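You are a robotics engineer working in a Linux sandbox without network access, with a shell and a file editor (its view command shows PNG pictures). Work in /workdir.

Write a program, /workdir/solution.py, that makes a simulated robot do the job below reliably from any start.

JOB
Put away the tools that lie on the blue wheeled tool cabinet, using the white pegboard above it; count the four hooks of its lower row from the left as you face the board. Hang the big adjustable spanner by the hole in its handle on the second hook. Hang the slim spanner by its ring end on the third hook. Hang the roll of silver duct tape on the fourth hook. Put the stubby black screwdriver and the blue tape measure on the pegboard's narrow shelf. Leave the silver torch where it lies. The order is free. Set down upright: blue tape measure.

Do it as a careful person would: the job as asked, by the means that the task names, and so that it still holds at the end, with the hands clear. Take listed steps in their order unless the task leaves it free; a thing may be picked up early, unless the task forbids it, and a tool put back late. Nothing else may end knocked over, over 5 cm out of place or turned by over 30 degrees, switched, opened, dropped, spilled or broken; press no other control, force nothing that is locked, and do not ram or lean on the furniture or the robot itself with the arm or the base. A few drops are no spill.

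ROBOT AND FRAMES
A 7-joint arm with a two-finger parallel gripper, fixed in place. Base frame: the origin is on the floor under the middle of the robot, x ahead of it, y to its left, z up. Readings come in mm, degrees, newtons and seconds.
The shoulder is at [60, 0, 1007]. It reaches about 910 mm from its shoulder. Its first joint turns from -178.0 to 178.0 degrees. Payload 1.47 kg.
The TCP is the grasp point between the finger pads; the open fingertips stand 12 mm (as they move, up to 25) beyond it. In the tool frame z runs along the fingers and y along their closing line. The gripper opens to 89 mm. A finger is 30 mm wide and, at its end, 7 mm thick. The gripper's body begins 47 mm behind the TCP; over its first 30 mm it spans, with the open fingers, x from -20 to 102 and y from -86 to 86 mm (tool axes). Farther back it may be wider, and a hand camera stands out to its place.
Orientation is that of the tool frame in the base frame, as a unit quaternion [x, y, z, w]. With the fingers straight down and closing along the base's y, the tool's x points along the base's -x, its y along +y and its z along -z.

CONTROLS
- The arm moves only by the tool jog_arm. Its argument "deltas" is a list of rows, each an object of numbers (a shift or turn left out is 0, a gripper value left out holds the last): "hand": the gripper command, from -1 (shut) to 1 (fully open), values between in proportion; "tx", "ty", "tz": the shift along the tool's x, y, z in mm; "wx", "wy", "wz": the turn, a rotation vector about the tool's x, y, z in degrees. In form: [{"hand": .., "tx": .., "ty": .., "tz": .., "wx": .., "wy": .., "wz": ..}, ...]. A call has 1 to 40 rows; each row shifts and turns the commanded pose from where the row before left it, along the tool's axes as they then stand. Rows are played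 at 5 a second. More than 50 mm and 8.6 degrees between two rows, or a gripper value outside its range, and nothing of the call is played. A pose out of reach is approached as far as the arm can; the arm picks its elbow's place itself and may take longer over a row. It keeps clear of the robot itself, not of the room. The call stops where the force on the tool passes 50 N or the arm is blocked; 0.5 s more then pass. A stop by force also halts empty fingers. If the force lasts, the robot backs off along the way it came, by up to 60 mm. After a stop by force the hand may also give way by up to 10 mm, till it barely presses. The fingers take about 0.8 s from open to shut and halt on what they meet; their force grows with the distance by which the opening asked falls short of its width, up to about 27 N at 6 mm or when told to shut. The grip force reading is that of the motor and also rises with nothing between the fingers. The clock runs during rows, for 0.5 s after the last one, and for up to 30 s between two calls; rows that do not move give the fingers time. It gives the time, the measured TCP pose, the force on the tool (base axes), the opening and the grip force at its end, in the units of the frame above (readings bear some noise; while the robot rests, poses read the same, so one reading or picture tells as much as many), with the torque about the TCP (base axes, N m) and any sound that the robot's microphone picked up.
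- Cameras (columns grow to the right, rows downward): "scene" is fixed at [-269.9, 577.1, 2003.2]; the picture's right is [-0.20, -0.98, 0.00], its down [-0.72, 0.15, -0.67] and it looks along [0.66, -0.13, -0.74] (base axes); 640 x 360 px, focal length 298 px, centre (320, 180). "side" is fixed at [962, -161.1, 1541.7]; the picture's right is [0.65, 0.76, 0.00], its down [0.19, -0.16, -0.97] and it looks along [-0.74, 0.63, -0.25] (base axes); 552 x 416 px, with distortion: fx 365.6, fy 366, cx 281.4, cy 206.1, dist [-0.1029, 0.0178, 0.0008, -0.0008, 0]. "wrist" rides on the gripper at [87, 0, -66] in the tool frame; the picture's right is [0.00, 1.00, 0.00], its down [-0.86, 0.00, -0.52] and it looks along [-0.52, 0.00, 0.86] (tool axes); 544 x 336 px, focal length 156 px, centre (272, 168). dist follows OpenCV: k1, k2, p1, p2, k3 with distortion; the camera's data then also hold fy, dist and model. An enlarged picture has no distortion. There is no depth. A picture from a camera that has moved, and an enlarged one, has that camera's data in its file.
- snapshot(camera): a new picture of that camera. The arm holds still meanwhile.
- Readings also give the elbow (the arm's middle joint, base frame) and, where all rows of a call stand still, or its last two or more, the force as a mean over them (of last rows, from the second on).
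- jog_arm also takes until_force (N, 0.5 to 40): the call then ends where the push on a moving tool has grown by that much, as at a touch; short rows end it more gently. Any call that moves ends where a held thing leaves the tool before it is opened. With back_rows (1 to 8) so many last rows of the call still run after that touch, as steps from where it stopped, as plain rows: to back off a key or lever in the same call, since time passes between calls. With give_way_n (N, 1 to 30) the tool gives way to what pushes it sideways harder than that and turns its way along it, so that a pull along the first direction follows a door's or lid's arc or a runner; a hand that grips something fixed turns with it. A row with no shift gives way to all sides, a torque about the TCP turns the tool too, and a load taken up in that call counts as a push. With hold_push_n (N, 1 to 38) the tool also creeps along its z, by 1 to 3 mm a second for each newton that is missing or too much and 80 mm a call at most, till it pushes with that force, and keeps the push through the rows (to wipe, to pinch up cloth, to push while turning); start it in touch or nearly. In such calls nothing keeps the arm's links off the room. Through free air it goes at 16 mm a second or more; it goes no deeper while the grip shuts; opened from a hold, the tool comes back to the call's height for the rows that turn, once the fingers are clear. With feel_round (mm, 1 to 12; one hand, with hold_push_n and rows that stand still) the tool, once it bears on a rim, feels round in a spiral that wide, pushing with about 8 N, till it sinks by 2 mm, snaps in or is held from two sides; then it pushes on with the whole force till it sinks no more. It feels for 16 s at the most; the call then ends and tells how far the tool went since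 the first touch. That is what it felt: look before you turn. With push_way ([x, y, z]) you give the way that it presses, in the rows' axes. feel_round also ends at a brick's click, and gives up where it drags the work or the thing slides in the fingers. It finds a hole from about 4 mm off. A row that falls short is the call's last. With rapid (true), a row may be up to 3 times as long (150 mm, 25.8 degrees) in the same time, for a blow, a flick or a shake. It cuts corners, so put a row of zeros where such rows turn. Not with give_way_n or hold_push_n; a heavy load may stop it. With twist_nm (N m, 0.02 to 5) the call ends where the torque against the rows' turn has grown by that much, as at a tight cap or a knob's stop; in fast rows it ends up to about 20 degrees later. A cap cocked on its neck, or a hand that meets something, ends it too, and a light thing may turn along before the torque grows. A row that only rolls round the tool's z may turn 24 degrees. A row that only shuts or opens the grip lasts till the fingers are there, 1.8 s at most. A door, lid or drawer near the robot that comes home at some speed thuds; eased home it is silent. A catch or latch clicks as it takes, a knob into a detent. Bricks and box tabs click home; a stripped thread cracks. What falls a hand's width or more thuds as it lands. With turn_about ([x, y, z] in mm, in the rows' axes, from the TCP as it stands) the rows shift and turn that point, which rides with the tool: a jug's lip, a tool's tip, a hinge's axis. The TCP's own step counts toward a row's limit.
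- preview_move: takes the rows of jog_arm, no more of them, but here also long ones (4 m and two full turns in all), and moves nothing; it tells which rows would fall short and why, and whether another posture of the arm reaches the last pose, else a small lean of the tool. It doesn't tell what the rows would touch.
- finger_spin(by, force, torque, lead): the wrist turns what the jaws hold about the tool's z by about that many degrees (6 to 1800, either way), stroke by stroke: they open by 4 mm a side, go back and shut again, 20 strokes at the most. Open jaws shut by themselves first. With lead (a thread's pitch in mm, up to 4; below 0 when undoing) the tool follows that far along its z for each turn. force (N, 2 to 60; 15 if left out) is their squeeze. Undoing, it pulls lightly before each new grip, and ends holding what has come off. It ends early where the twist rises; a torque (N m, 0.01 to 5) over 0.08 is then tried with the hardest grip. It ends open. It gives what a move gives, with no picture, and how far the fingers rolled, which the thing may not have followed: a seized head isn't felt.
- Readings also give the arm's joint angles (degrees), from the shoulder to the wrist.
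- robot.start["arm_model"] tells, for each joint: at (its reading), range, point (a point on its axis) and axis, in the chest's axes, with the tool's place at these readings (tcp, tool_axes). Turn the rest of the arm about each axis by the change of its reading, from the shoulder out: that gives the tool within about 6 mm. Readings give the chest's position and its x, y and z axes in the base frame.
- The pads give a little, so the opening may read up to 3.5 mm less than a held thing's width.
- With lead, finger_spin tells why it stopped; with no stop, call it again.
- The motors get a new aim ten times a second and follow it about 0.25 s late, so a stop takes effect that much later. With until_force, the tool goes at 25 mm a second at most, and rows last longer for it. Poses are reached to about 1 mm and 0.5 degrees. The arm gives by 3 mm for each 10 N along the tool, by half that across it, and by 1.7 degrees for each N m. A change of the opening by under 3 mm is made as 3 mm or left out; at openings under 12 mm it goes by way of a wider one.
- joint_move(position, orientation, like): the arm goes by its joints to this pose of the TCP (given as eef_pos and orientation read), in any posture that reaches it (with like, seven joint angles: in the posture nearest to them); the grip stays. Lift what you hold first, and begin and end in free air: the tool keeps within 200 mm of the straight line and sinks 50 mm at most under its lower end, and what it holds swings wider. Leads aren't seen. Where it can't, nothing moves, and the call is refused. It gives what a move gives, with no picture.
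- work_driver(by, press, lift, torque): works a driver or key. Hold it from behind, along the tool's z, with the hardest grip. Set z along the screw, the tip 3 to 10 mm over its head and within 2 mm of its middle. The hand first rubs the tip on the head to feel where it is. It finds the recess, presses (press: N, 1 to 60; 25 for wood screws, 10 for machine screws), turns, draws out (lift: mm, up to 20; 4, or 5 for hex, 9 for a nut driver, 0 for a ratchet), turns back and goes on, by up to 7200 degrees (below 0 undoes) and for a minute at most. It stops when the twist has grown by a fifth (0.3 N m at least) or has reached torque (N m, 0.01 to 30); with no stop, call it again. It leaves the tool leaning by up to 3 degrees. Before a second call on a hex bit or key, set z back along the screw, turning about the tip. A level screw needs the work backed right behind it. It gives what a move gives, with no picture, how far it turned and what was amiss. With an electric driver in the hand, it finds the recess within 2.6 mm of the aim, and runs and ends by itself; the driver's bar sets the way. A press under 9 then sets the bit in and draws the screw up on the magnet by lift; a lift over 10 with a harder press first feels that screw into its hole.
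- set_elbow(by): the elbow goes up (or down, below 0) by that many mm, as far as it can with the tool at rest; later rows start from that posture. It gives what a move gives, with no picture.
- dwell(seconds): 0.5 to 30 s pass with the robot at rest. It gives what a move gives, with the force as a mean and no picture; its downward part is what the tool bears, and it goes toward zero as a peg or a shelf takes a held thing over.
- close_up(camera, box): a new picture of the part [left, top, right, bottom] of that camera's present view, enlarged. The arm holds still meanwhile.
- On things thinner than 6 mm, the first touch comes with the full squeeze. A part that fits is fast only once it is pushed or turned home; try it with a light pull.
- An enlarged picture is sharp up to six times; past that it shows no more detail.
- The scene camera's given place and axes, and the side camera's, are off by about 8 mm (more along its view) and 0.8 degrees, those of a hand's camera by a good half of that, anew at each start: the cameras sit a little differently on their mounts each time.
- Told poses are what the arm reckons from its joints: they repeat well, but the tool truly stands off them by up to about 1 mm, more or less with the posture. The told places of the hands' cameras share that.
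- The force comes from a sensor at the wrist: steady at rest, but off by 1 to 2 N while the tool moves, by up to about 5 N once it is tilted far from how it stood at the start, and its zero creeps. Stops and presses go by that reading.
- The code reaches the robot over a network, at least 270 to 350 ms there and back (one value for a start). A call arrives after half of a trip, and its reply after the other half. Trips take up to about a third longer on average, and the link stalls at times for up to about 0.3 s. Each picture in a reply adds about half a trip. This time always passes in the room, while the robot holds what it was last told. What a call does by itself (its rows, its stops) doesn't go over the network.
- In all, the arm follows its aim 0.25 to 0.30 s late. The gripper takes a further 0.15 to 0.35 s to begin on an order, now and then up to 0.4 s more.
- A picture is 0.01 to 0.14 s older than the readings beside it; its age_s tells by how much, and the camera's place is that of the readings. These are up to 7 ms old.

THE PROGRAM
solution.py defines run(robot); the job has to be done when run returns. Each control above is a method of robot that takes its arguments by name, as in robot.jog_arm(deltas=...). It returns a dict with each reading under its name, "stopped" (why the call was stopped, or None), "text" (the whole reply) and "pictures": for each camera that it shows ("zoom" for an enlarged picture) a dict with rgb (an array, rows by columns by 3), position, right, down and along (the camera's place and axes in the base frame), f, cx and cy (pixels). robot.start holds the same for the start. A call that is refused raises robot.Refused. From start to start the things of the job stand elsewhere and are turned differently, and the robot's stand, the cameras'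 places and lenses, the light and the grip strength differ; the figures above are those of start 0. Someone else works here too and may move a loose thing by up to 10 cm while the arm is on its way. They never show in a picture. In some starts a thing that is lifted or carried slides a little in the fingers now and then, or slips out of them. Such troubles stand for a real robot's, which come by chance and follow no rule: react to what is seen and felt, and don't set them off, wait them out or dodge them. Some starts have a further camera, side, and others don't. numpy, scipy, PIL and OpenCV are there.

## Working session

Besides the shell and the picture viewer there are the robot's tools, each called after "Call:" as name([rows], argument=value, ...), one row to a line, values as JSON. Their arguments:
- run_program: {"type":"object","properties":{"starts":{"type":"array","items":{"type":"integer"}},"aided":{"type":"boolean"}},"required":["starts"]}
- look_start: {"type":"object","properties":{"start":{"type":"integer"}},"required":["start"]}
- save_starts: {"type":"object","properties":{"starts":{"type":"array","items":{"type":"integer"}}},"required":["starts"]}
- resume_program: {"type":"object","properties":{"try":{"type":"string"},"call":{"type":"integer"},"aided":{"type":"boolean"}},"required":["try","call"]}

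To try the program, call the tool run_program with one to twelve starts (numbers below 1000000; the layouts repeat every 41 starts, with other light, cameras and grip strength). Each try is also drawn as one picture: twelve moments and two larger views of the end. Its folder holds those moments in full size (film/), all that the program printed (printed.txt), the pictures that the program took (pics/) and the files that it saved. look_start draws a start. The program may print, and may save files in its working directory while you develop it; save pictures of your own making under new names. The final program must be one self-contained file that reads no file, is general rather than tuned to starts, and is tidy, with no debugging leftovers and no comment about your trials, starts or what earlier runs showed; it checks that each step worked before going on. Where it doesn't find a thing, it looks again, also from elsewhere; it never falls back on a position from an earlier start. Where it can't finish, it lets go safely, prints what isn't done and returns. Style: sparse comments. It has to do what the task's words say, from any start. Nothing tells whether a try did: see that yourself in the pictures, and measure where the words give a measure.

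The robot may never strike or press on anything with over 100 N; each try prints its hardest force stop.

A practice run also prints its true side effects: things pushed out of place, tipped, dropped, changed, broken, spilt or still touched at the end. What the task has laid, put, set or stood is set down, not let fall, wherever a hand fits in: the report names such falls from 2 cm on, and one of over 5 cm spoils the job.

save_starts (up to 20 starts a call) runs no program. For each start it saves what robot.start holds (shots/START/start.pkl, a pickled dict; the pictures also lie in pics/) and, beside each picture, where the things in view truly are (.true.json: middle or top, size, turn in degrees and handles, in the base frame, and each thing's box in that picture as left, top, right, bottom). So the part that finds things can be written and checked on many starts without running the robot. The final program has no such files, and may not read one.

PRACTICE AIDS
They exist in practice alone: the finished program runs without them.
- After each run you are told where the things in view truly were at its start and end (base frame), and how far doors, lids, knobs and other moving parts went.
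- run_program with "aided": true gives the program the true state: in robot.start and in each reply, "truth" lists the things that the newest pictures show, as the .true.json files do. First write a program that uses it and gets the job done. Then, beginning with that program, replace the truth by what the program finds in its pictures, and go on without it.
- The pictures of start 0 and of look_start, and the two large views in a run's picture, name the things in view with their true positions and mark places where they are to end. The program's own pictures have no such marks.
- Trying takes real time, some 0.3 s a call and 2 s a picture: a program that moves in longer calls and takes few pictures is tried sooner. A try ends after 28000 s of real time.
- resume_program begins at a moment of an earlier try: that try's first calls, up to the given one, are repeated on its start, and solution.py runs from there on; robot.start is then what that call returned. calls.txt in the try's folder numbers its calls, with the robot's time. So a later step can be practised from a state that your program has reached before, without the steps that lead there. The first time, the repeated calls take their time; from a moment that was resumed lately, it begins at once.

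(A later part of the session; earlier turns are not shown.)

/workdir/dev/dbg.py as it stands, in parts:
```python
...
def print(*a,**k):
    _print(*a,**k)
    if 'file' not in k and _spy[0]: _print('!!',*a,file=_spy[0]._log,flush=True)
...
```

```bash
cd /workdir; cat dev/src/60_plan.py
```

```text
# ---------------------------------------------------------------- planning

LET_GO = 13
SHELF_TOP = block((-268, -94, SHELF_Z - 9), (268, 0, SHELF_Z))
Plan = namedtuple("Plan", "cost grip postures goal")
Move = namedtuple("Move", "cost thing plan kind")
HOME, TURN, SLIDE = "home", "turn", "slide"


def board_blocks(hooks):
    z = hooks[1][2]
    blocks = [block((-2000, 18, 0), (2000, 500, 3000)), block((-455, 0, 1118), (455, 100, 1800)),
              block((-268, -94, SHELF_Z - 9), (268, 0, SHELF_Z - 7)),
              block((-268, -96, SHELF_Z - 9), (268, -91, SHELF_Z + 15)),
              block((-455, -125, z + 90), (455, 0, 1800)), block((165, -75, z - 65), (228, 0, 1800)),
              block((-428, -98, z - 110), (-308, 0, z + 25))]
    for (x, _, z), half, reach in zip(hooks[1:], (3, 3, 14), (84, 84, 96)):
        blocks += [block((x - half, -reach + 8, z - 8), (x + half, 0, z + 3)),
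                   block((x - half, -reach, z), (x + half, 12 - reach, z + 20))]
    return blocks


def cabinet_blocks(cabinet):
    """The mat comes first."""
    x, y = CABINET
    blocks = [block((-x, -y, 0), (x, y, MAT)), block((-x, -y - 60, 0), (x + 70, y, MAT - 25))]
    for s in (-1, 1):
        blocks += [block((s * (x - 4) - 4, -y, 0), (s * (x - 4) + 4, y, MAT + RIM_HEIGHT)),
                   block((-x, s * (y - 4) - 4, 0), (x, s * (y - 4) + 4, MAT + RIM_HEIGHT))]
    for part in blocks:
        part[:3], part[6] = at(cabinet, part[:3]), heading(cabinet[:, 0])
    return blocks


def under_shelf(hand):
    return np.clip(hand[1, 3] + 110, 0, 70)


def stand_off(hand):
    """A pose before a grip, with the fingers above anything on the mat."""
    back = hand @ frame((0, 0, -65 - 0.6 * under_shelf(hand)))
    tips = moved(back, [(-15, 0, 25), (15, 0, 25)])[:, 2].min()
    return frame((0, 0, max(MAT + 85 - tips, 10))) @ back


def lifting(hand):
    """The way up with a thing: off the mat first, then back and over the others."""
    return [frame((0, 0, 25)) @ hand, frame((*(-65 * hand[:2, 2] - (0, under_shelf(hand))), 82)) @ hand]


def lowest(hand, balls):
    return (moved(hand, balls[:, :3])[..., 2] - 1.25 * balls[:, 3]).min(-1)


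def tightness(gap):
    return np.where(gap > 1.5, 400 / (np.maximum(gap, 0) + 1) + np.clip(14 - gap, 0, None) * 3, np.inf)


def sweep(poses, balls, blocks):
    """The least gap along each of several paths."""
    poses = np.asarray(poses)
    spots = carried(poses, balls)
    spots = np.concatenate([spots, (spots[..., 1:, :, :] + spots[..., :-1, :, :]) / 2], -3)
    return gaps(spots, blocks).min((-1, -2))


class Planner:
    """Chooses a grip that suits both the place where a thing lies and the one it goes to."""

    def __init__(self, robot):
        self.arm = Arm(robot)
        self.cabinet = frame((0, CABINET_Y, 0))
        self.hooks = np.outer(HOOK_XS, X) + (SHELF_Z + 190) * Z
        self.things = [BigSpanner(), SlimSpanner(), DuctTape(), Torch(), TapeMeasure(), Screwdriver()]

    def loose(self, but=None):
        return [b for t in self.things if t is not but and t.pose is not None for b in t.blocks()]

    def blocks(self, but=None):
        return cabinet_blocks(self.cabinet) + board_blocks(self.hooks) + self.loose(but)

    def in_reach(self, poses):
        wrist = at(self.arm.room @ np.asarray(poses), (0, 0, -WRIST[2]))
        return (np.linalg.norm(wrist - SHOULDER, axis=-1) < 715).all(-1)

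    def picks(self, thing, pose):
        """The grips that fit where the thing lies, with their costs."""
        blocks, found = self.blocks(thing), []
        for grip in thing.grips():
            hand = pose @ grip.pose
            if abs(hand[2, 1]) > 0.4 or hand[2, 2] > -0.3:
                continue
            path, balls = [stand_off(hand), hand, *lifting(hand)], hand_balls(grip.opening)
            if lowest(hand, balls) <= MAT - 2 or not self.in_reach(path):
                continue
            if sweep([hand], hand_balls(grip.width), blocks[1:]) > 0:
                brush = sweep(path[2:] @ inv(grip.pose), thing.balls, blocks) < 0
                balks = sum(max(apart(hand, T)) < 35 for T in thing.balked)
                found.append((grip.cost + tightness(sweep(path, balls, blocks[1:])) + 150 * brush + 100 * balks, grip))
        return sorted((f for f in found if np.isfinite(f[0])), key=lambda f: f[0])

    def mat_goals(self, thing):
        """Free places on the mat, at best with the thing upright and in line with the robot."""
        me, found = at(inv(self.arm.room), SHOULDER)[:2], []
        middle = (thing.balls[:, :3].min(0) + thing.balls[:, :3].max(0)) / 2 * (1, 1, 0)
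        places = grid(range(-240, 241, 60), range(-150, 91, 40), range(-160, 181, 20))
        for rest, (x, y, off) in product(thing.rests(), places):
            spot = at(self.cabinet, (x, y, 0))
            T = frame(spot, spin(2, heading(me - spot[:2]) + thing.handy + off)) @ rest @ frame(-middle)
            if (np.abs(moved(inv(self.cabinet) @ T, thing.balls[:, :3])[:, :2]) < CABINET - 50).all():
                cost = 2 * abs(off) + 0.3 * abs(x) + 0.6 * abs(y + 30) + 400 * (1 - T[2, 2])
                found.append(([frame((0, 0, up)) @ T for up in (85, 30, 0)], cost))
        return found

    def best_goal(self, thing, hold, width, joints, goals, bound=np.inf):
        """The best of the goals for a thing held so: its cost, its path and the postures to begin it in."""
        blocks, best = self.blocks(thing), (bound, None, None)
        paths = np.array([path for path, _ in goals])
        costs = np.array([cost for _, cost in goals], float)
        near = np.flatnonzero(self.in_reach(paths @ hold))
        hands = paths[near] @ hold
        leaving = hands[:, -1:] @ frame(np.outer((0, -30, -60), Z))
        shut, opened = hand_balls(width), hand_balls(min(width + LET_GO, OPEN))
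        gap = np.min([sweep(hands, shut, blocks[1:]), sweep(leaving, opened, blocks[1:]),
                      sweep(paths[near], thing.balls, self.loose(thing)) - 8], 0)
        gap[(sweep(leaving, shut, [SHELF_TOP]) < 0) | (lowest(hands[:, -1], shut) < MAT - 8)] = 0
        for cost, n in sorted(zip(costs[near] + tightness(gap), near)):
            if cost >= best[0]:
                break
            first, strain = self.arm.postures(list(paths[n] @ hold), blocks, best[0] - cost)
            detour = np.clip(np.linalg.norm(first - joints, axis=1) - 130, 0, None)
            cost += np.min(strain + 0.6 * detour, initial=np.inf)
            if cost < best[0]:
                best = (cost, list(paths[n]), (first, strain))
        return best

    def plan(self, thing, goals, final=True):
        blocks, best = self.blocks(thing), Plan(np.inf, None, None, None)
        for cost, grip in self.picks(thing, thing.pose):
            if cost >= best.cost:
                break
            if final and not grip.final:
                continue
            hand = thing.pose @ grip.pose
            first, strain = self.arm.postures([stand_off(hand), hand, lifting(hand)[1]], blocks, best.cost - cost)
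            if len(first):
                cost += strain.min()
                joints = self.arm.nearest(first, strain)
                rest, path, _ = self.best_goal(thing, grip.pose, grip.width, joints, goals, best.cost - cost)
                if path:
                    best = Plan(cost + rest, grip, (first, strain), path)
        return best

    def next_move(self, thing):
        """Straight to its place, or first to a handier spot on the mat if that is much easier."""
        goals, pose = thing.goals(self.hooks), thing.pose
        direct = self.plan(thing, goals)
        if direct.cost > 340:
            first = self.plan(thing, self.mat_goals(thing), False)
            if first.cost + 80 < direct.cost:
                thing.pose = first.goal[-1]
                cost, thing.pose = max(first.cost, min(self.plan(thing, goals).cost, 2000)) + 80, pose
                if cost < direct.cost:
                    return Move(cost, thing, first, TURN)
        return Move(direct.cost, thing, direct, HOME)

    def escapes(self, thing):
        """Shifts that bring a thing to a freer spot without running into anything, and what each gains."""
        way, length = grid(range(0, 360, 15), (40, 80, 120)).T
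        shifts = frame(np.linspace(0, 1, 14)[:, None, None] * (spin(2, way) @ X) * length[:, None])
        balls = carried(shifts @ thing.pose, thing.balls)
        spots = moved(inv(self.cabinet), balls[..., :3])[..., :2]
        to_rim = (CABINET - RIM_WIDTH - np.abs(spots) - balls[..., 3:]).min(-2)
        room = np.dstack([to_rim, gaps(balls, self.loose(thing) + [SHELF_TOP]).min(-1)])
        ease = np.minimum(room, 50).sum(-1) - 0.3 * np.linalg.norm(spots.mean(-2) - (0, -30), axis=-1)
        gain = (ease[-1] - ease[0]) * (room > np.minimum(room[0], 10) - 2).all((0, 2))
        return [(shifts[-1, n], gain[n]) for n in np.argsort(-gain)[:8] if gain[n] > 20]

    def presses(self, thing):
        """Hand poses with the shut fingertips on top of a thing, well inside the rim, and their costs."""
        tops = moved(thing.pose, thing.balls[:, :3]) + np.outer(thing.balls[:, 3] - 7, Z)
        inside = (np.abs(moved(inv(self.cabinet), tops)[:, :2]) < CABINET - 20).all(1)
        tops = tops[inside & (tops[:, 2] > tops[:, 2].max() - 12)]
        ways = grid(range(0, 360, 20), (10, 25, 40, 52, 64), (1, -1))
        hands = frame(tops)[:, None] @ [turn(2, yaw) @ low_grip(0, 0, 0, 0, lean, side) for yaw, lean, side in ways]
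        aside = np.linalg.norm((tops - at(thing.pose, thing.middle))[:, :2], axis=1)
        costs = (aside + 4 * (tops[:, 2] - MAT))[:, None] + 0.5 * ways[:, 1]
        return hands.reshape(-1, 4, 4), costs.ravel()

    def slide(self, thing):
        """A push to a freer spot, for a thing that cannot well be gripped where it lies."""
        blocks, best = self.blocks(thing), Plan(np.inf, None, None, None)
        hands, costs = self.presses(thing)
        for shift, gain in self.escapes(thing) if len(hands) else ():
            paths = np.array([[stand_off(T), T, shift @ frame(-6 * Z) @ T, stand_off(shift @ T)] for T in hands])
            possible = self.in_reach(paths) & (lowest(hands, hand_balls(0)) > MAT - 2)
            balks = sum((np.abs(hands - T) < (0.5, 0.5, 0.5, 20)).all((1, 2)) for T in thing.balked)
            total = costs - gain + 100 * balks + tightness(sweep(paths, hand_balls(0), blocks[1:])) + 1e4 * ~possible
            for n in np.argsort(total)[:25]:
                if total[n] < min(best.cost, 1000):
                    first, strain = self.arm.postures(list(paths[n]), blocks, best.cost - total[n])
                    if total[n] + np.min(strain, initial=np.inf) < best.cost:
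                        grip = Grip(inv(thing.pose) @ hands[n], 0, 50, 0, False)
                        best = Plan(total[n] + strain.min(), grip, (first, strain), [shift @ thing.pose])
        return Move(600 + best.cost / 3 - 60 * len(thing.balked), thing, best, SLIDE)
```

```bash
cd /workdir; cp solution.py dev/final_032.py; cat > solution.py <<'EOF'
import numpy as np
def run(robot):
    print(robot.start["text"][:1500])
    r = robot.dwell(seconds=1)
    print(r["text"][:1500])
    robot.snapshot(camera="wrist")
    robot.close_up(camera="wrist", box=[180, 170, 364, 310])
    robot.snapshot(camera="scene")
    robot.close_up(camera="scene", box=[230, 160, 390, 290])
    robot.snapshot(camera="side")
EOF
```

```text
(no output)
```

Call:
resume_program(try="032_start40", call=207, aided=true)

```text
start 40: the program ran to its end; ended at 536 s after 6 calls; force stops 0; side effects: stubby screwdriver is still touched; picture: runs/033_start40/film.png
truly, at the start (base frame, mm): stubby screwdriver middle [448.0, -134.0, 976.0], turned -119.0 degrees; pegboard shelf top [727.0, 100.0, 1228.0], turned -90.0 degrees; tape measure middle [744.0, 199.0, 993.0], turned -143.0 degrees; adjustable spanner middle [522.0, 30.0, 968.0], turned -180.0 degrees; bottom second pegboard hook top [726.0, 214.0, 1423.0], turned -90.0 degrees; spanner middle [466.0, 181.0, 964.0], turned -151.0 degrees; bottom third pegboard hook top [726.0, -14.0, 1423.0], turned -90.0 degrees; duct tape middle [620.0, 340.0, 984.0], turned 107.0 degrees; bottom right pegboard hook top [719.0, -268.0, 1423.0], turned -90.0 degrees; top tool cabinet drawer middle [454.0, 100.0, 872.0], slid to 15.5 (shut 0.0, open 375.0)
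truly, at the end (base frame, mm): stubby screwdriver middle [476.0, 174.0, 976.0], turned 109.0 degrees; pegboard shelf top [727.0, 100.0, 1228.0], turned -90.0 degrees; tape measure middle [728.0, 100.0, 1261.0], turned 179.0 degrees; adjustable spanner middle [690.0, 215.0, 1330.0], turned 180.0 degrees; bottom second pegboard hook top [726.0, 214.0, 1423.0], turned -90.0 degrees; spanner middle [466.0, 182.0, 964.0], turned -150.0 degrees; bottom third pegboard hook top [726.0, -14.0, 1423.0], turned -90.0 degrees; duct tape middle [725.0, -268.0, 1387.0], turned 89.0 degrees; bottom right pegboard hook top [719.0, -268.0, 1423.0], turned -90.0 degrees; top tool cabinet drawer middle [454.0, 100.0, 872.0], slid to 15.5 (shut 0.0, open 375.0); second tool cabinet drawer middle [469.0, 100.0, 779.0], slid to 0.0 (shut 0.0, open 375.0); third tool cabinet drawer middle [469.0, 100.0, 685.0], slid to 0.0 (shut 0.0, open 375.0); fourth tool cabinet drawer middle [469.0, 100.0, 592.0], slid to 0.0 (shut 0.0, open 375.0); torch middle [692.0, -170.0, 982.0], turned 0.0 degrees
truly, parts that move: top tool cabinet drawer slides from 0 (shut) to 375 (open) mm: 15.5 at the start, 15.5 to 15.5 on the way, 15.5 at the end; second tool cabinet drawer slides from 0 (shut) to 375 (open) mm: 0 at the start, 0 to 0 on the way, 0 at the end; third tool cabinet drawer slides from 0 (shut) to 375 (open) mm: 0 at the start, 0 to 0 on the way, 0 at the end; fourth tool cabinet drawer slides from 0 (shut) to 375 (open) mm: 0 at the start, 0 to 0 on the way, 0 at the end
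time: 530.9
eef_pos: [451.4, 173.9, 1010.9]
orientation: [-0.247, 0.934, 0.065, 0.25]
contact_force: [-1.1, 0.8, 1.0]
wrist_torque: [-0.13, -0.01, -0.07]
width: 34.8
finger_force: 0.0
joint angles: [59.9, -35.2, -35.3, 147.1, -30.4, 35.3, -164.1]
elbow: [18.9, -131.1, 1270.9]
joints allow a turn about the tool's z of: [360.0, -30.0]
chest position: [-0.1, -0.1, 1007.2]
chest axes: [[1.0, 0.0, 0.0001], [0.0, 1.0, 0.0], [-0.0001, 0.0, 1.0]]
stopped in row 8: the force on the tool changed by as much as was asked; the commanded pose now lies on the row's line, as far along as the tool got
time: 532.8
eef_pos: [451.6, 173.8, 1011.1]
orientation: [-0.247, 0.934, 0.066, 0.25]
contact_force: [-0.2, 0.7, 0.2]
mean force: [-0.24, 0.71, 0.2]
wrist_torque: [-0.09, 0.03, -0.04]
width: 34.8
finger_force: 0.0
joint angles: [60.0, -35.2, -35.3, 147.1, -30.4, 35.2, -164.2]
elbow: [18.9, -131.1, 1270.9]
chest position: [-0.1, -0.1, 1007.2]
chest axes: [[1.0, 0.0, 0.0], [0.0, 1.0, 0.0], [0.0, 0.0, 1.0]]
```

```bash
cd /workdir; cp dev/final_032.py solution.py; ls runs/033_start40/pics | tail -12; python3 - <<'EOF'
from PIL import Image
import glob
fs=sorted(glob.glob('/workdir/runs/033_start40/pics/*.png'))[-5:]
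print(fs)
ims=[Image.open(f).convert('RGB') for f in fs]
fs2=['/workdir/runs/032_start40/pics/%s.png'%n for n in ('056_zoom','061_zoom','077_zoom','082_zoom','087_zoom','091_zoom','209_zoom','215_zoom')]
W=Image.new('RGB',(640*2,420*2))
for i,k in enumerate((0,1,3,4)):
    im=ims[k]; im.thumbnail((640,420)); W.paste(im,((i%2)*640,(i//2)*420))
W.save('/tmp/a.png')
W=Image.new('RGB',(420*4,320*2))
for i,f in enumerate(fs2):
    im=Image.open(f).convert('RGB'); im.thumbnail((420,320)); W.paste(im,((i%4)*420,(i//4)*320))
W.save('/tmp/b.png')
EOF
```

```text
246_wrist.json
246_wrist.png
247_zoom.json
247_zoom.png
248_scene.json
248_scene.png
249_zoom.json
249_zoom.png
250_side.json
250_side.png
['/workdir/runs/033_start40/pics/246_wrist.png', '/workdir/runs/033_start40/pics/247_zoom.png', '/workdir/runs/033_start40/pics/248_scene.png', '/workdir/runs/033_start40/pics/249_zoom.png', '/workdir/runs/033_start40/pics/250_side.png']
```

View /tmp/a.png

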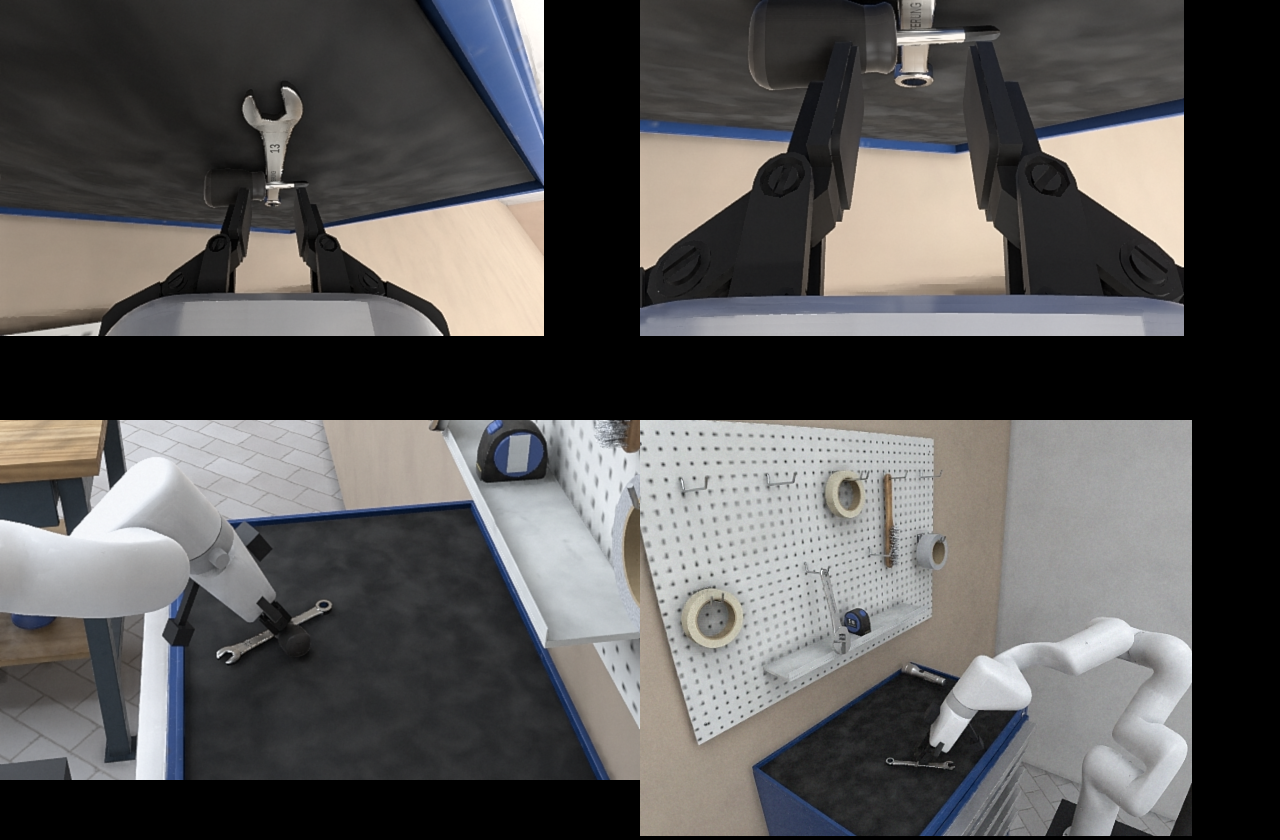

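View /tmp/b.png

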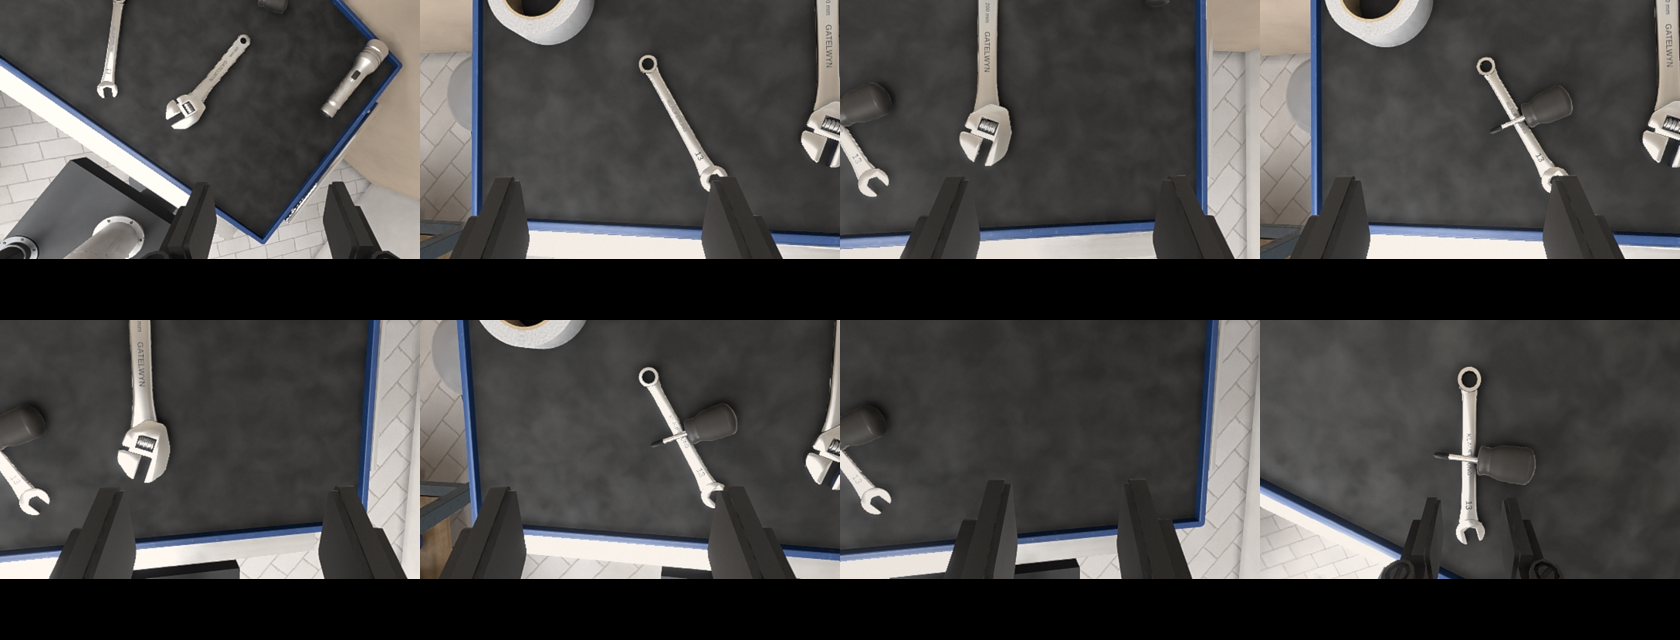

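```bash
cd /workdir; cat dev/src/65_scout.py; cat dev/src/50_find.py
```

```text
# ---------------------------------------------------------------- looking round

class Scout(Planner):
    """Finds the furniture and the things with the hand's camera."""

    def __init__(self, robot):
        super().__init__(robot)
        self.eyes = Eyes(self.arm)
        self.least_merit = 0.48

    @property
    def on_the_mat(self):
        return [thing for thing in self.things if not thing.placed]

    def keep_clear(self, of_board=0):
        self.arm.blocks = self.blocks()
        self.arm.fences = [block((-350, -445, 0), (350, 0, MAT + 68)), block((-900, -of_board, 0), (900, 50, 2000))]

    def find_bearings(self):
        arm, robot = self.arm, self.arm.robot
        for _ in range(3):
            picture = robot.snapshot(camera="scene")["pictures"]["scene"]
            cabinet, score = find_cabinet(View(picture), np.eye(4), 1300, 5.0, range(0, 180, 4))
            if score > 0.5:
                break
            arm.jog([arm.shifted(80 * Z)], until_force=10)
        else:
            raise Trouble("the cabinet was not found")
        if cabinet[:3, 1] @ cabinet[:3, 3] < 0:
            cabinet = cabinet @ turn(2, 180)
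        arm.room = cabinet @ inv(self.cabinet)
        self.keep_clear(180)
        arm.reach([aimed((x, y, 1400), at(self.cabinet, MAT * Z), roll=roll)
                   for roll in (0, 180) for y in (-470, -400) for x in (0, 100, -100)])
        cabinet, score = find_cabinet(self.eyes.look(), self.cabinet, 440, 2.5, (-3, 0, 3))
        if score > 0.5:
            arm.room = arm.room @ cabinet @ inv(self.cabinet)
        for aside in (0, 35, -35):
            if self.find_board(at(inv(arm.room), SHOULDER)[0] * 0.4 + aside):
                return
        raise Trouble("the pegboard's hooks were not found")

    def find_board(self, x):
        """Five views of the holes fix the board and the camera's mount."""
        arm, views = self.arm, []
        self.keep_clear(130)
        for across, rise, roll in ((0, 0, 0), (-90, 0, -55), (110, 0, 0), (0, 40, 55), (-110, -30, 0)):
            arm.reach([aimed((x + across, y, z + rise), (x - across * 0.4, 0, 1420 - rise), roll=roll * k, raise_by=25)
                       for k in (1, 0.7, 0.3) for y, z in ((-270, 1440), (-300, 1410), (-340, 1380))])
            views.append(self.eyes.look())
        room, mount, hole, misfit = fit_board(views, arm.room)
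        if misfit > 0.9:
            return False
        for view in views:
            view.pose = inv(room) @ view.told @ mount
        middle, score = find_hook_row(views, hole)
        if score < 0.2:
            return False
        arm.room, self.eyes.mount = room @ frame(middle * X), mount
        self.hooks[:, 2] = middle[2]
        return True

    def mat_views(self, side, nearer):
        """Enlarged views of the whole mat from over one half of it."""
        eyes = ((150, -360, 1370), (120, -400, 1350), (80, -320, 1370), (150, -300, 1370))
        self.keep_clear()
        self.arm.reach([aimed((side * x, y + nearer, z), (side * 160, -200, MAT), up=Y, roll=side * roll)
                        for roll in (0, -40, 40) for x, y, z in eyes])
        parts = (((-30, 337), (-440, -200)), ((-30, 337), (-240, 15)), ((-337, 30), (-440, 15)))
        return [self.eyes.look(grid(side * np.array(xs), ys, (MAT, MAT + 40))) for xs, ys in parts]

    def survey(self):
        """Find what lies on the mat, looking again from elsewhere while something is missing."""
        first = 1 if self.arm.pose[0, 3] > 0 else -1
        for nearer in (0, 90):
            views = self.mat_views(first, nearer) + self.mat_views(-first, nearer)
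            rim = settle(RIM, self.cabinet, views, (5, 4, 0, 0, 0, 0.5), True, self.cabinet, (5, 1.5), 150)
            if rim.score > 0.5:
                self.cabinet = rim.pose
            for thing in [t for t in self.on_the_mat if t.pose is not None]:
                seen = on_mat(thing.edges, thing.pose, cleared(views, thing, [], self.cabinet))
                thing.pose = seen.pose if merit(seen) > 0.6 else None
            for thing in [t for t in self.on_the_mat if t.pose is None]:
                seen, edges = search(thing, cleared(views, thing, self.others(thing), self.cabinet), self.cabinet)
                if merit(seen) > self.least_merit:
                    thing.pose, thing.edges = seen.pose, edges
            if all(thing.pose is not None for thing in self.on_the_mat):
                return

    def others(self, thing):
        return [t for t in self.on_the_mat if t is not thing and t.pose is not None]

    def alone(self, thing, view):
        return cleared([view], thing, self.others(thing), self.cabinet)

    def sight(self, thing, view, spread=3.0):
        return on_mat(thing.edges, thing.pose, self.alone(thing, view), spread)

    def close_look(self, thing):
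        return self.eyes.look(padded(moved(thing.pose, thing.balls[:, :3]), 24))

    def confirm(self, thing):
        """Make sure that a thing still lies where it was seen."""
        seen = self.sight(thing, self.close_look(thing))
        if seen.score < 0.4:
            raise Moved("it is not where it was seen")
        thing.pose = frame(seen.pose[:3, 3], (thing.pose if thing.symmetric else seen.pose)[:3, :3])

    def confirm_neighbours(self, thing):
        view = self.eyes.look()
        for other in self.others(thing):
            if np.linalg.norm(at(other.pose, other.middle) - at(thing.pose, thing.middle)) < 280:
                seen = self.sight(other, view)
                if seen.sight > 0.5 and seen.score < 0.3:
                    raise Moved(f"the {other.name} is not where it was seen")

    def is_in_place(self, thing):
        """Whether it shows where it was let go."""
        seen = settle(thing.edges, thing.pose, [self.close_look(thing)], thing.leeway, False, thing.pose, trust=0.005)
        if seen.score > 0.4:
            thing.pose = seen.pose
        return seen.score > 0.4

    def inspect(self, thing):
        """Look from the front, and if need be from both sides, whether it is in its place."""
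        spot = at(thing.pose, thing.middle)
        for aside in (0, 90, -90):
            self.keep_clear()
            self.arm.reach([aimed((spot[0] * k + aside, y, spot[2] + rise), spot, raise_by=22)
                            for k in (1, 0.8, 0.6) for y, rise in ((-260, 70), (-310, 40), (-330, 130))])
            if self.is_in_place(thing):
                return True
        return False


# ---------------------------------------------------------------- finding things

SCALE = 2.0


def mat_map(views, cabinet, height):
    """How bright all the views agree that it is at a height over the cabinet."""
    half, layers = CABINET + 16, []
    for view in views:
        tones, seen = view.flat(cabinet @ frame((0, 0, height)), half, SCALE, view.tones(1))
        if seen.sum() > 500:
            value = (tones[..., 0] - np.percentile(tones[..., 0][seen], 30)) * (tones[..., 1] < 0.2)
            layers.append(np.where(seen, np.clip((value - 0.3) / 0.45, 0, 1), np.nan))
    return np.nan_to_num(np.fmin.reduce(layers + [np.full(seen.shape, np.nan)]), nan=0.3).astype(np.float32)


def peaks(score, count):
    tops = np.argwhere(score == ndimage.maximum_filter(score, 13))
    return tops[np.argsort(-score[tuple(tops.T)])[:count]]


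def bright_seeds(edges, rest, views, cabinet):
    """Likely poses of a thing with bright parts, by sliding their outline over the mat."""
    parts = placed(rest, edges[edges[:, 16] == BRIGHT])
    bright = np.max([mat_map(views, cabinet, parts[:, 2:6:3].max(1).mean() + d) for d in (-8, -4, 0, 4)], 0)
    bright = cv2.GaussianBlur(bright, (0, 0), 0.7)
    middle = parts[:, :3].mean(0) * (1, 1, 0)
    spots = np.vstack([parts[:, :3] - middle + (parts[:, 12:13] + d) * parts[:, 9:12] for d in (-2.5, 3.5)])
    size, yaws, scores = int(np.linalg.norm(spots[:, :2], axis=1).max() / SCALE) + 2, np.arange(0, 360, 4), []
    for yaw in yaws:
        cells = np.round(spots @ spin(2, yaw)[:2].T / SCALE).astype(int) + size
        kernel = np.zeros((2 * size + 1,) * 2, np.float32)
        np.add.at(kernel, (cells[:, 1], cells[:, 0]), np.repeat([1, -1], len(parts)))
        scores.append(cv2.filter2D(bright, -1, kernel, borderType=cv2.BORDER_REPLICATE))
    scores, seeds = np.array(scores), []
    for (row, column), flip in product(peaks(scores.max(0), 5), (0, 180)):
        spot = np.array([column, row]) * SCALE - CABINET - 16
        yaw = yaws[scores[:, row, column].argmax()] + flip + np.arange(-32, 33, 4)
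        poses = cabinet @ frame((*spot, 0), spin(2, yaw)) @ frame(-middle) @ rest
        seeds.append(poses[merit(Sighting(None, *agreement(edges, poses, views, 3, True))).argmax()])
    return seeds


def blue_seeds(edges, rest, views, cabinet):
    """Likely poses of a thing with blue parts, from the blue that is not the cabinet's rim."""
    found = []
    for view in views:
        pixels = np.argwhere(view.tones(1)[..., 1] * view.free > 0.13)[:, ::-1]
        low, high = (view.hits(pixels, z, cabinet) for z in (MAT + RIM_HEIGHT / 2, MAT + 38))
        keep = (np.abs((np.abs(low) - CABINET).max(1) + 5) > 16) & (np.abs(high) < CABINET + 10).all(1)
        found.append((high[keep], np.full(keep.sum(), 1 / view.f ** 2)))
    spots, weights = (np.concatenate(part) for part in zip(*found))
    counts = np.histogram2d(*spots.T, [np.arange(-h - 12, h + 13, 4) for h in CABINET], weights=weights)[0]
    seeds = []
    for cell in peaks(ndimage.gaussian_filter(counts, 4), 3):
        yaw, x, y = grid(range(0, 360, 12), range(-28, 29, 4), range(-28, 29, 4)).T
        poses = cabinet @ frame(np.c_[np.c_[x, y] + cell * 4 - CABINET - 10, 0 * x], spin(2, yaw)) @ rest
        near = sorted(views, key=lambda v: -agreement(edges, poses[:1], [v], 3, True)[1] * v.f)[:3]
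        for sector in np.split(poses, 6):
            seeds.append(sector[agreement(edges[::2][:len(edges) // 8 * 4], sector, near, 3.5, True)[0].argmax()])
    return seeds


def rim_seeds(edges, rest, views, cabinet):
    """Likely poses of a thing that points out over the rim."""
    poses = []
    for side in range(4):
        out, length = np.roll(CABINET, side)
        y, yaw, back = grid(np.arange(15 - length, length - 14, 5), range(-60, 61, 12), (26, 34, 42, 50)).T
        crossing = frame(np.outer(y, Y) + (out - RIM_WIDTH / 2) * X, spin(2, yaw))
        poses.append(cabinet @ turn(2, 90 * side) @ crossing @ frame(np.outer(-back, X)) @ rest)
    poses = np.concatenate(poses)
    score = np.concatenate([np.multiply(*agreement(edges, part, views, 3, True)) for part in np.array_split(poses, 40)])
    return list(poses[np.argsort(-score)[:8]])


def on_mat(edges, pose, views, spread=4.0, tilt=0.0):
    """The best fit near a pose, sliding and turning on the mat; with tilt it may also be propped up."""
    pivot = frame(at(pose, edges[:, :3].mean(0)))
    views = [v for v in views if agreement(edges, pose[None], [v], 3, True)[1] > 0.1]
    if not views:
        return Sighting(pose, 0, 0)
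    return settle(edges, frame(1.5 * tilt * Z) @ pose, views, (spread, spread, tilt, tilt, tilt, spread), True, pivot,
                  crowd=int(40 * spread + 300 * tilt), trust=0.001 * tilt)


def merit(seen):
    return seen.score * np.minimum(0.4 + 0.7 * seen.sight, 1)


def search(thing, views, cabinet):
    """The best sighting of a thing anywhere on the mat, and the edges it shows."""
    def is_inside(pose):
        return (np.abs(at(inv(cabinet) @ pose, thing.middle)[:2]) < CABINET + thing.overhang).all()

    def rank(found):
        return merit(found[0]) * is_inside(found[0].pose)

    found = [(Sighting(frame(), 0, 0), thing.edges)]
    for edges, rest in product(thing.outlines(), thing.rests()):
        kinds = edges[:, 16]
        sow = blue_seeds if BLUE in kinds else bright_seeds if BRIGHT in kinds else rim_seeds
        seeds = list(filter(is_inside, sow(edges, rest, views, cabinet)))
        rough = merit(Sighting(None, *agreement(edges, np.array(seeds), views, 3, True))) if seeds else np.zeros(0)
        likely = [seeds[n] for n in np.argsort(-rough)[:4] if rough[n] > 0.6 * rough.max()]
        found += [(on_mat(edges, seed, views), edges) for seed in likely]
        found.sort(key=rank, reverse=True)
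        if rank(found[0]) > 0.62 and not isinstance(thing, Spanner):
            break
    if isinstance(thing, Spanner) and rank(found[0]) < 0.75:
        propped = max(((on_mat(edges, seen.pose, views, tilt=4), edges) for seen, edges in found[:3]), key=rank)
        if rank(propped) > rank(found[0]) + 0.08:
            return propped
    return found[0]


def cleared(views, thing, others, cabinet):
    """The views with other things blanked out and, for a bright thing, all but the cabinet's top."""
    views = [copy.copy(view) for view in views]
    for view in views:
        view.free, view.blurred = view.free.copy(), {}
        for other in others:
            _, pixels, seen = outline(other.edges, other.pose[None], view, 3)
            if (seen > 0).mean() > 0.3:
                hull = cv2.convexHull(np.clip(pixels[seen > 0], -3000, 3000).astype(np.int32))
                cv2.fillConvexPoly(view.free, hull, 0)
        if (thing.edges[:, 16] == BRIGHT).all():
            spots = view.hits(np.argwhere(view.free > -1)[:, ::-1], MAT + RIM_HEIGHT, cabinet)
            view.free *= (np.abs(spots) < CABINET).all(1).reshape(view.free.shape)
    return views


def hook_edges(prongs, reach):
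    """A hook's frame lies on the board, level with its bend."""
    parts = []
    for x in prongs:
        bend = np.array([x, -reach, 0])
        parts += [rod((x, -10, (10 - reach) * 0.07), bend, 2.3, 5),
                  rod(bend + 2 * TIP_WAY, bend + TIP_LENGTH * TIP_WAY, 2.3, 3)]
    return np.vstack(parts)


HOOK_ROW = np.vstack([hook_edges(HOOK_XS[1:3], HOOK_REACH),
                      hook_edges(HOOK_XS[3] + np.array([-11.5, 11.5]), HOOK_REACH + 11)])
RIM = np.vstack([wall(oblong(-1, 1, -1, 1)[::way] * (CABINET - inset), (MAT + RIM_HEIGHT, MAT), 40, BLUE)
                 for way, inset in ((1, 0), (-1, RIM_WIDTH))])


def find_hook_row(views, hole):
    """The middle of the lower row, from its three free hooks and the lattice they sit in; also a score."""
    x, z = hole + (PEG_PITCH / 2, HOOK_RISE)
    cells = grid(range(-3, 4), [0], range(-4, 5)) + np.round(np.array([-x, 0, SHELF_Z + 190 - z]) / PEG_PITCH)
    tries = cells * PEG_PITCH + (x, 0, z)
    score = agreement(HOOK_ROW, frame(tries), views, 2, True)[0]
    return tries[score.argmax()], score.max()
```

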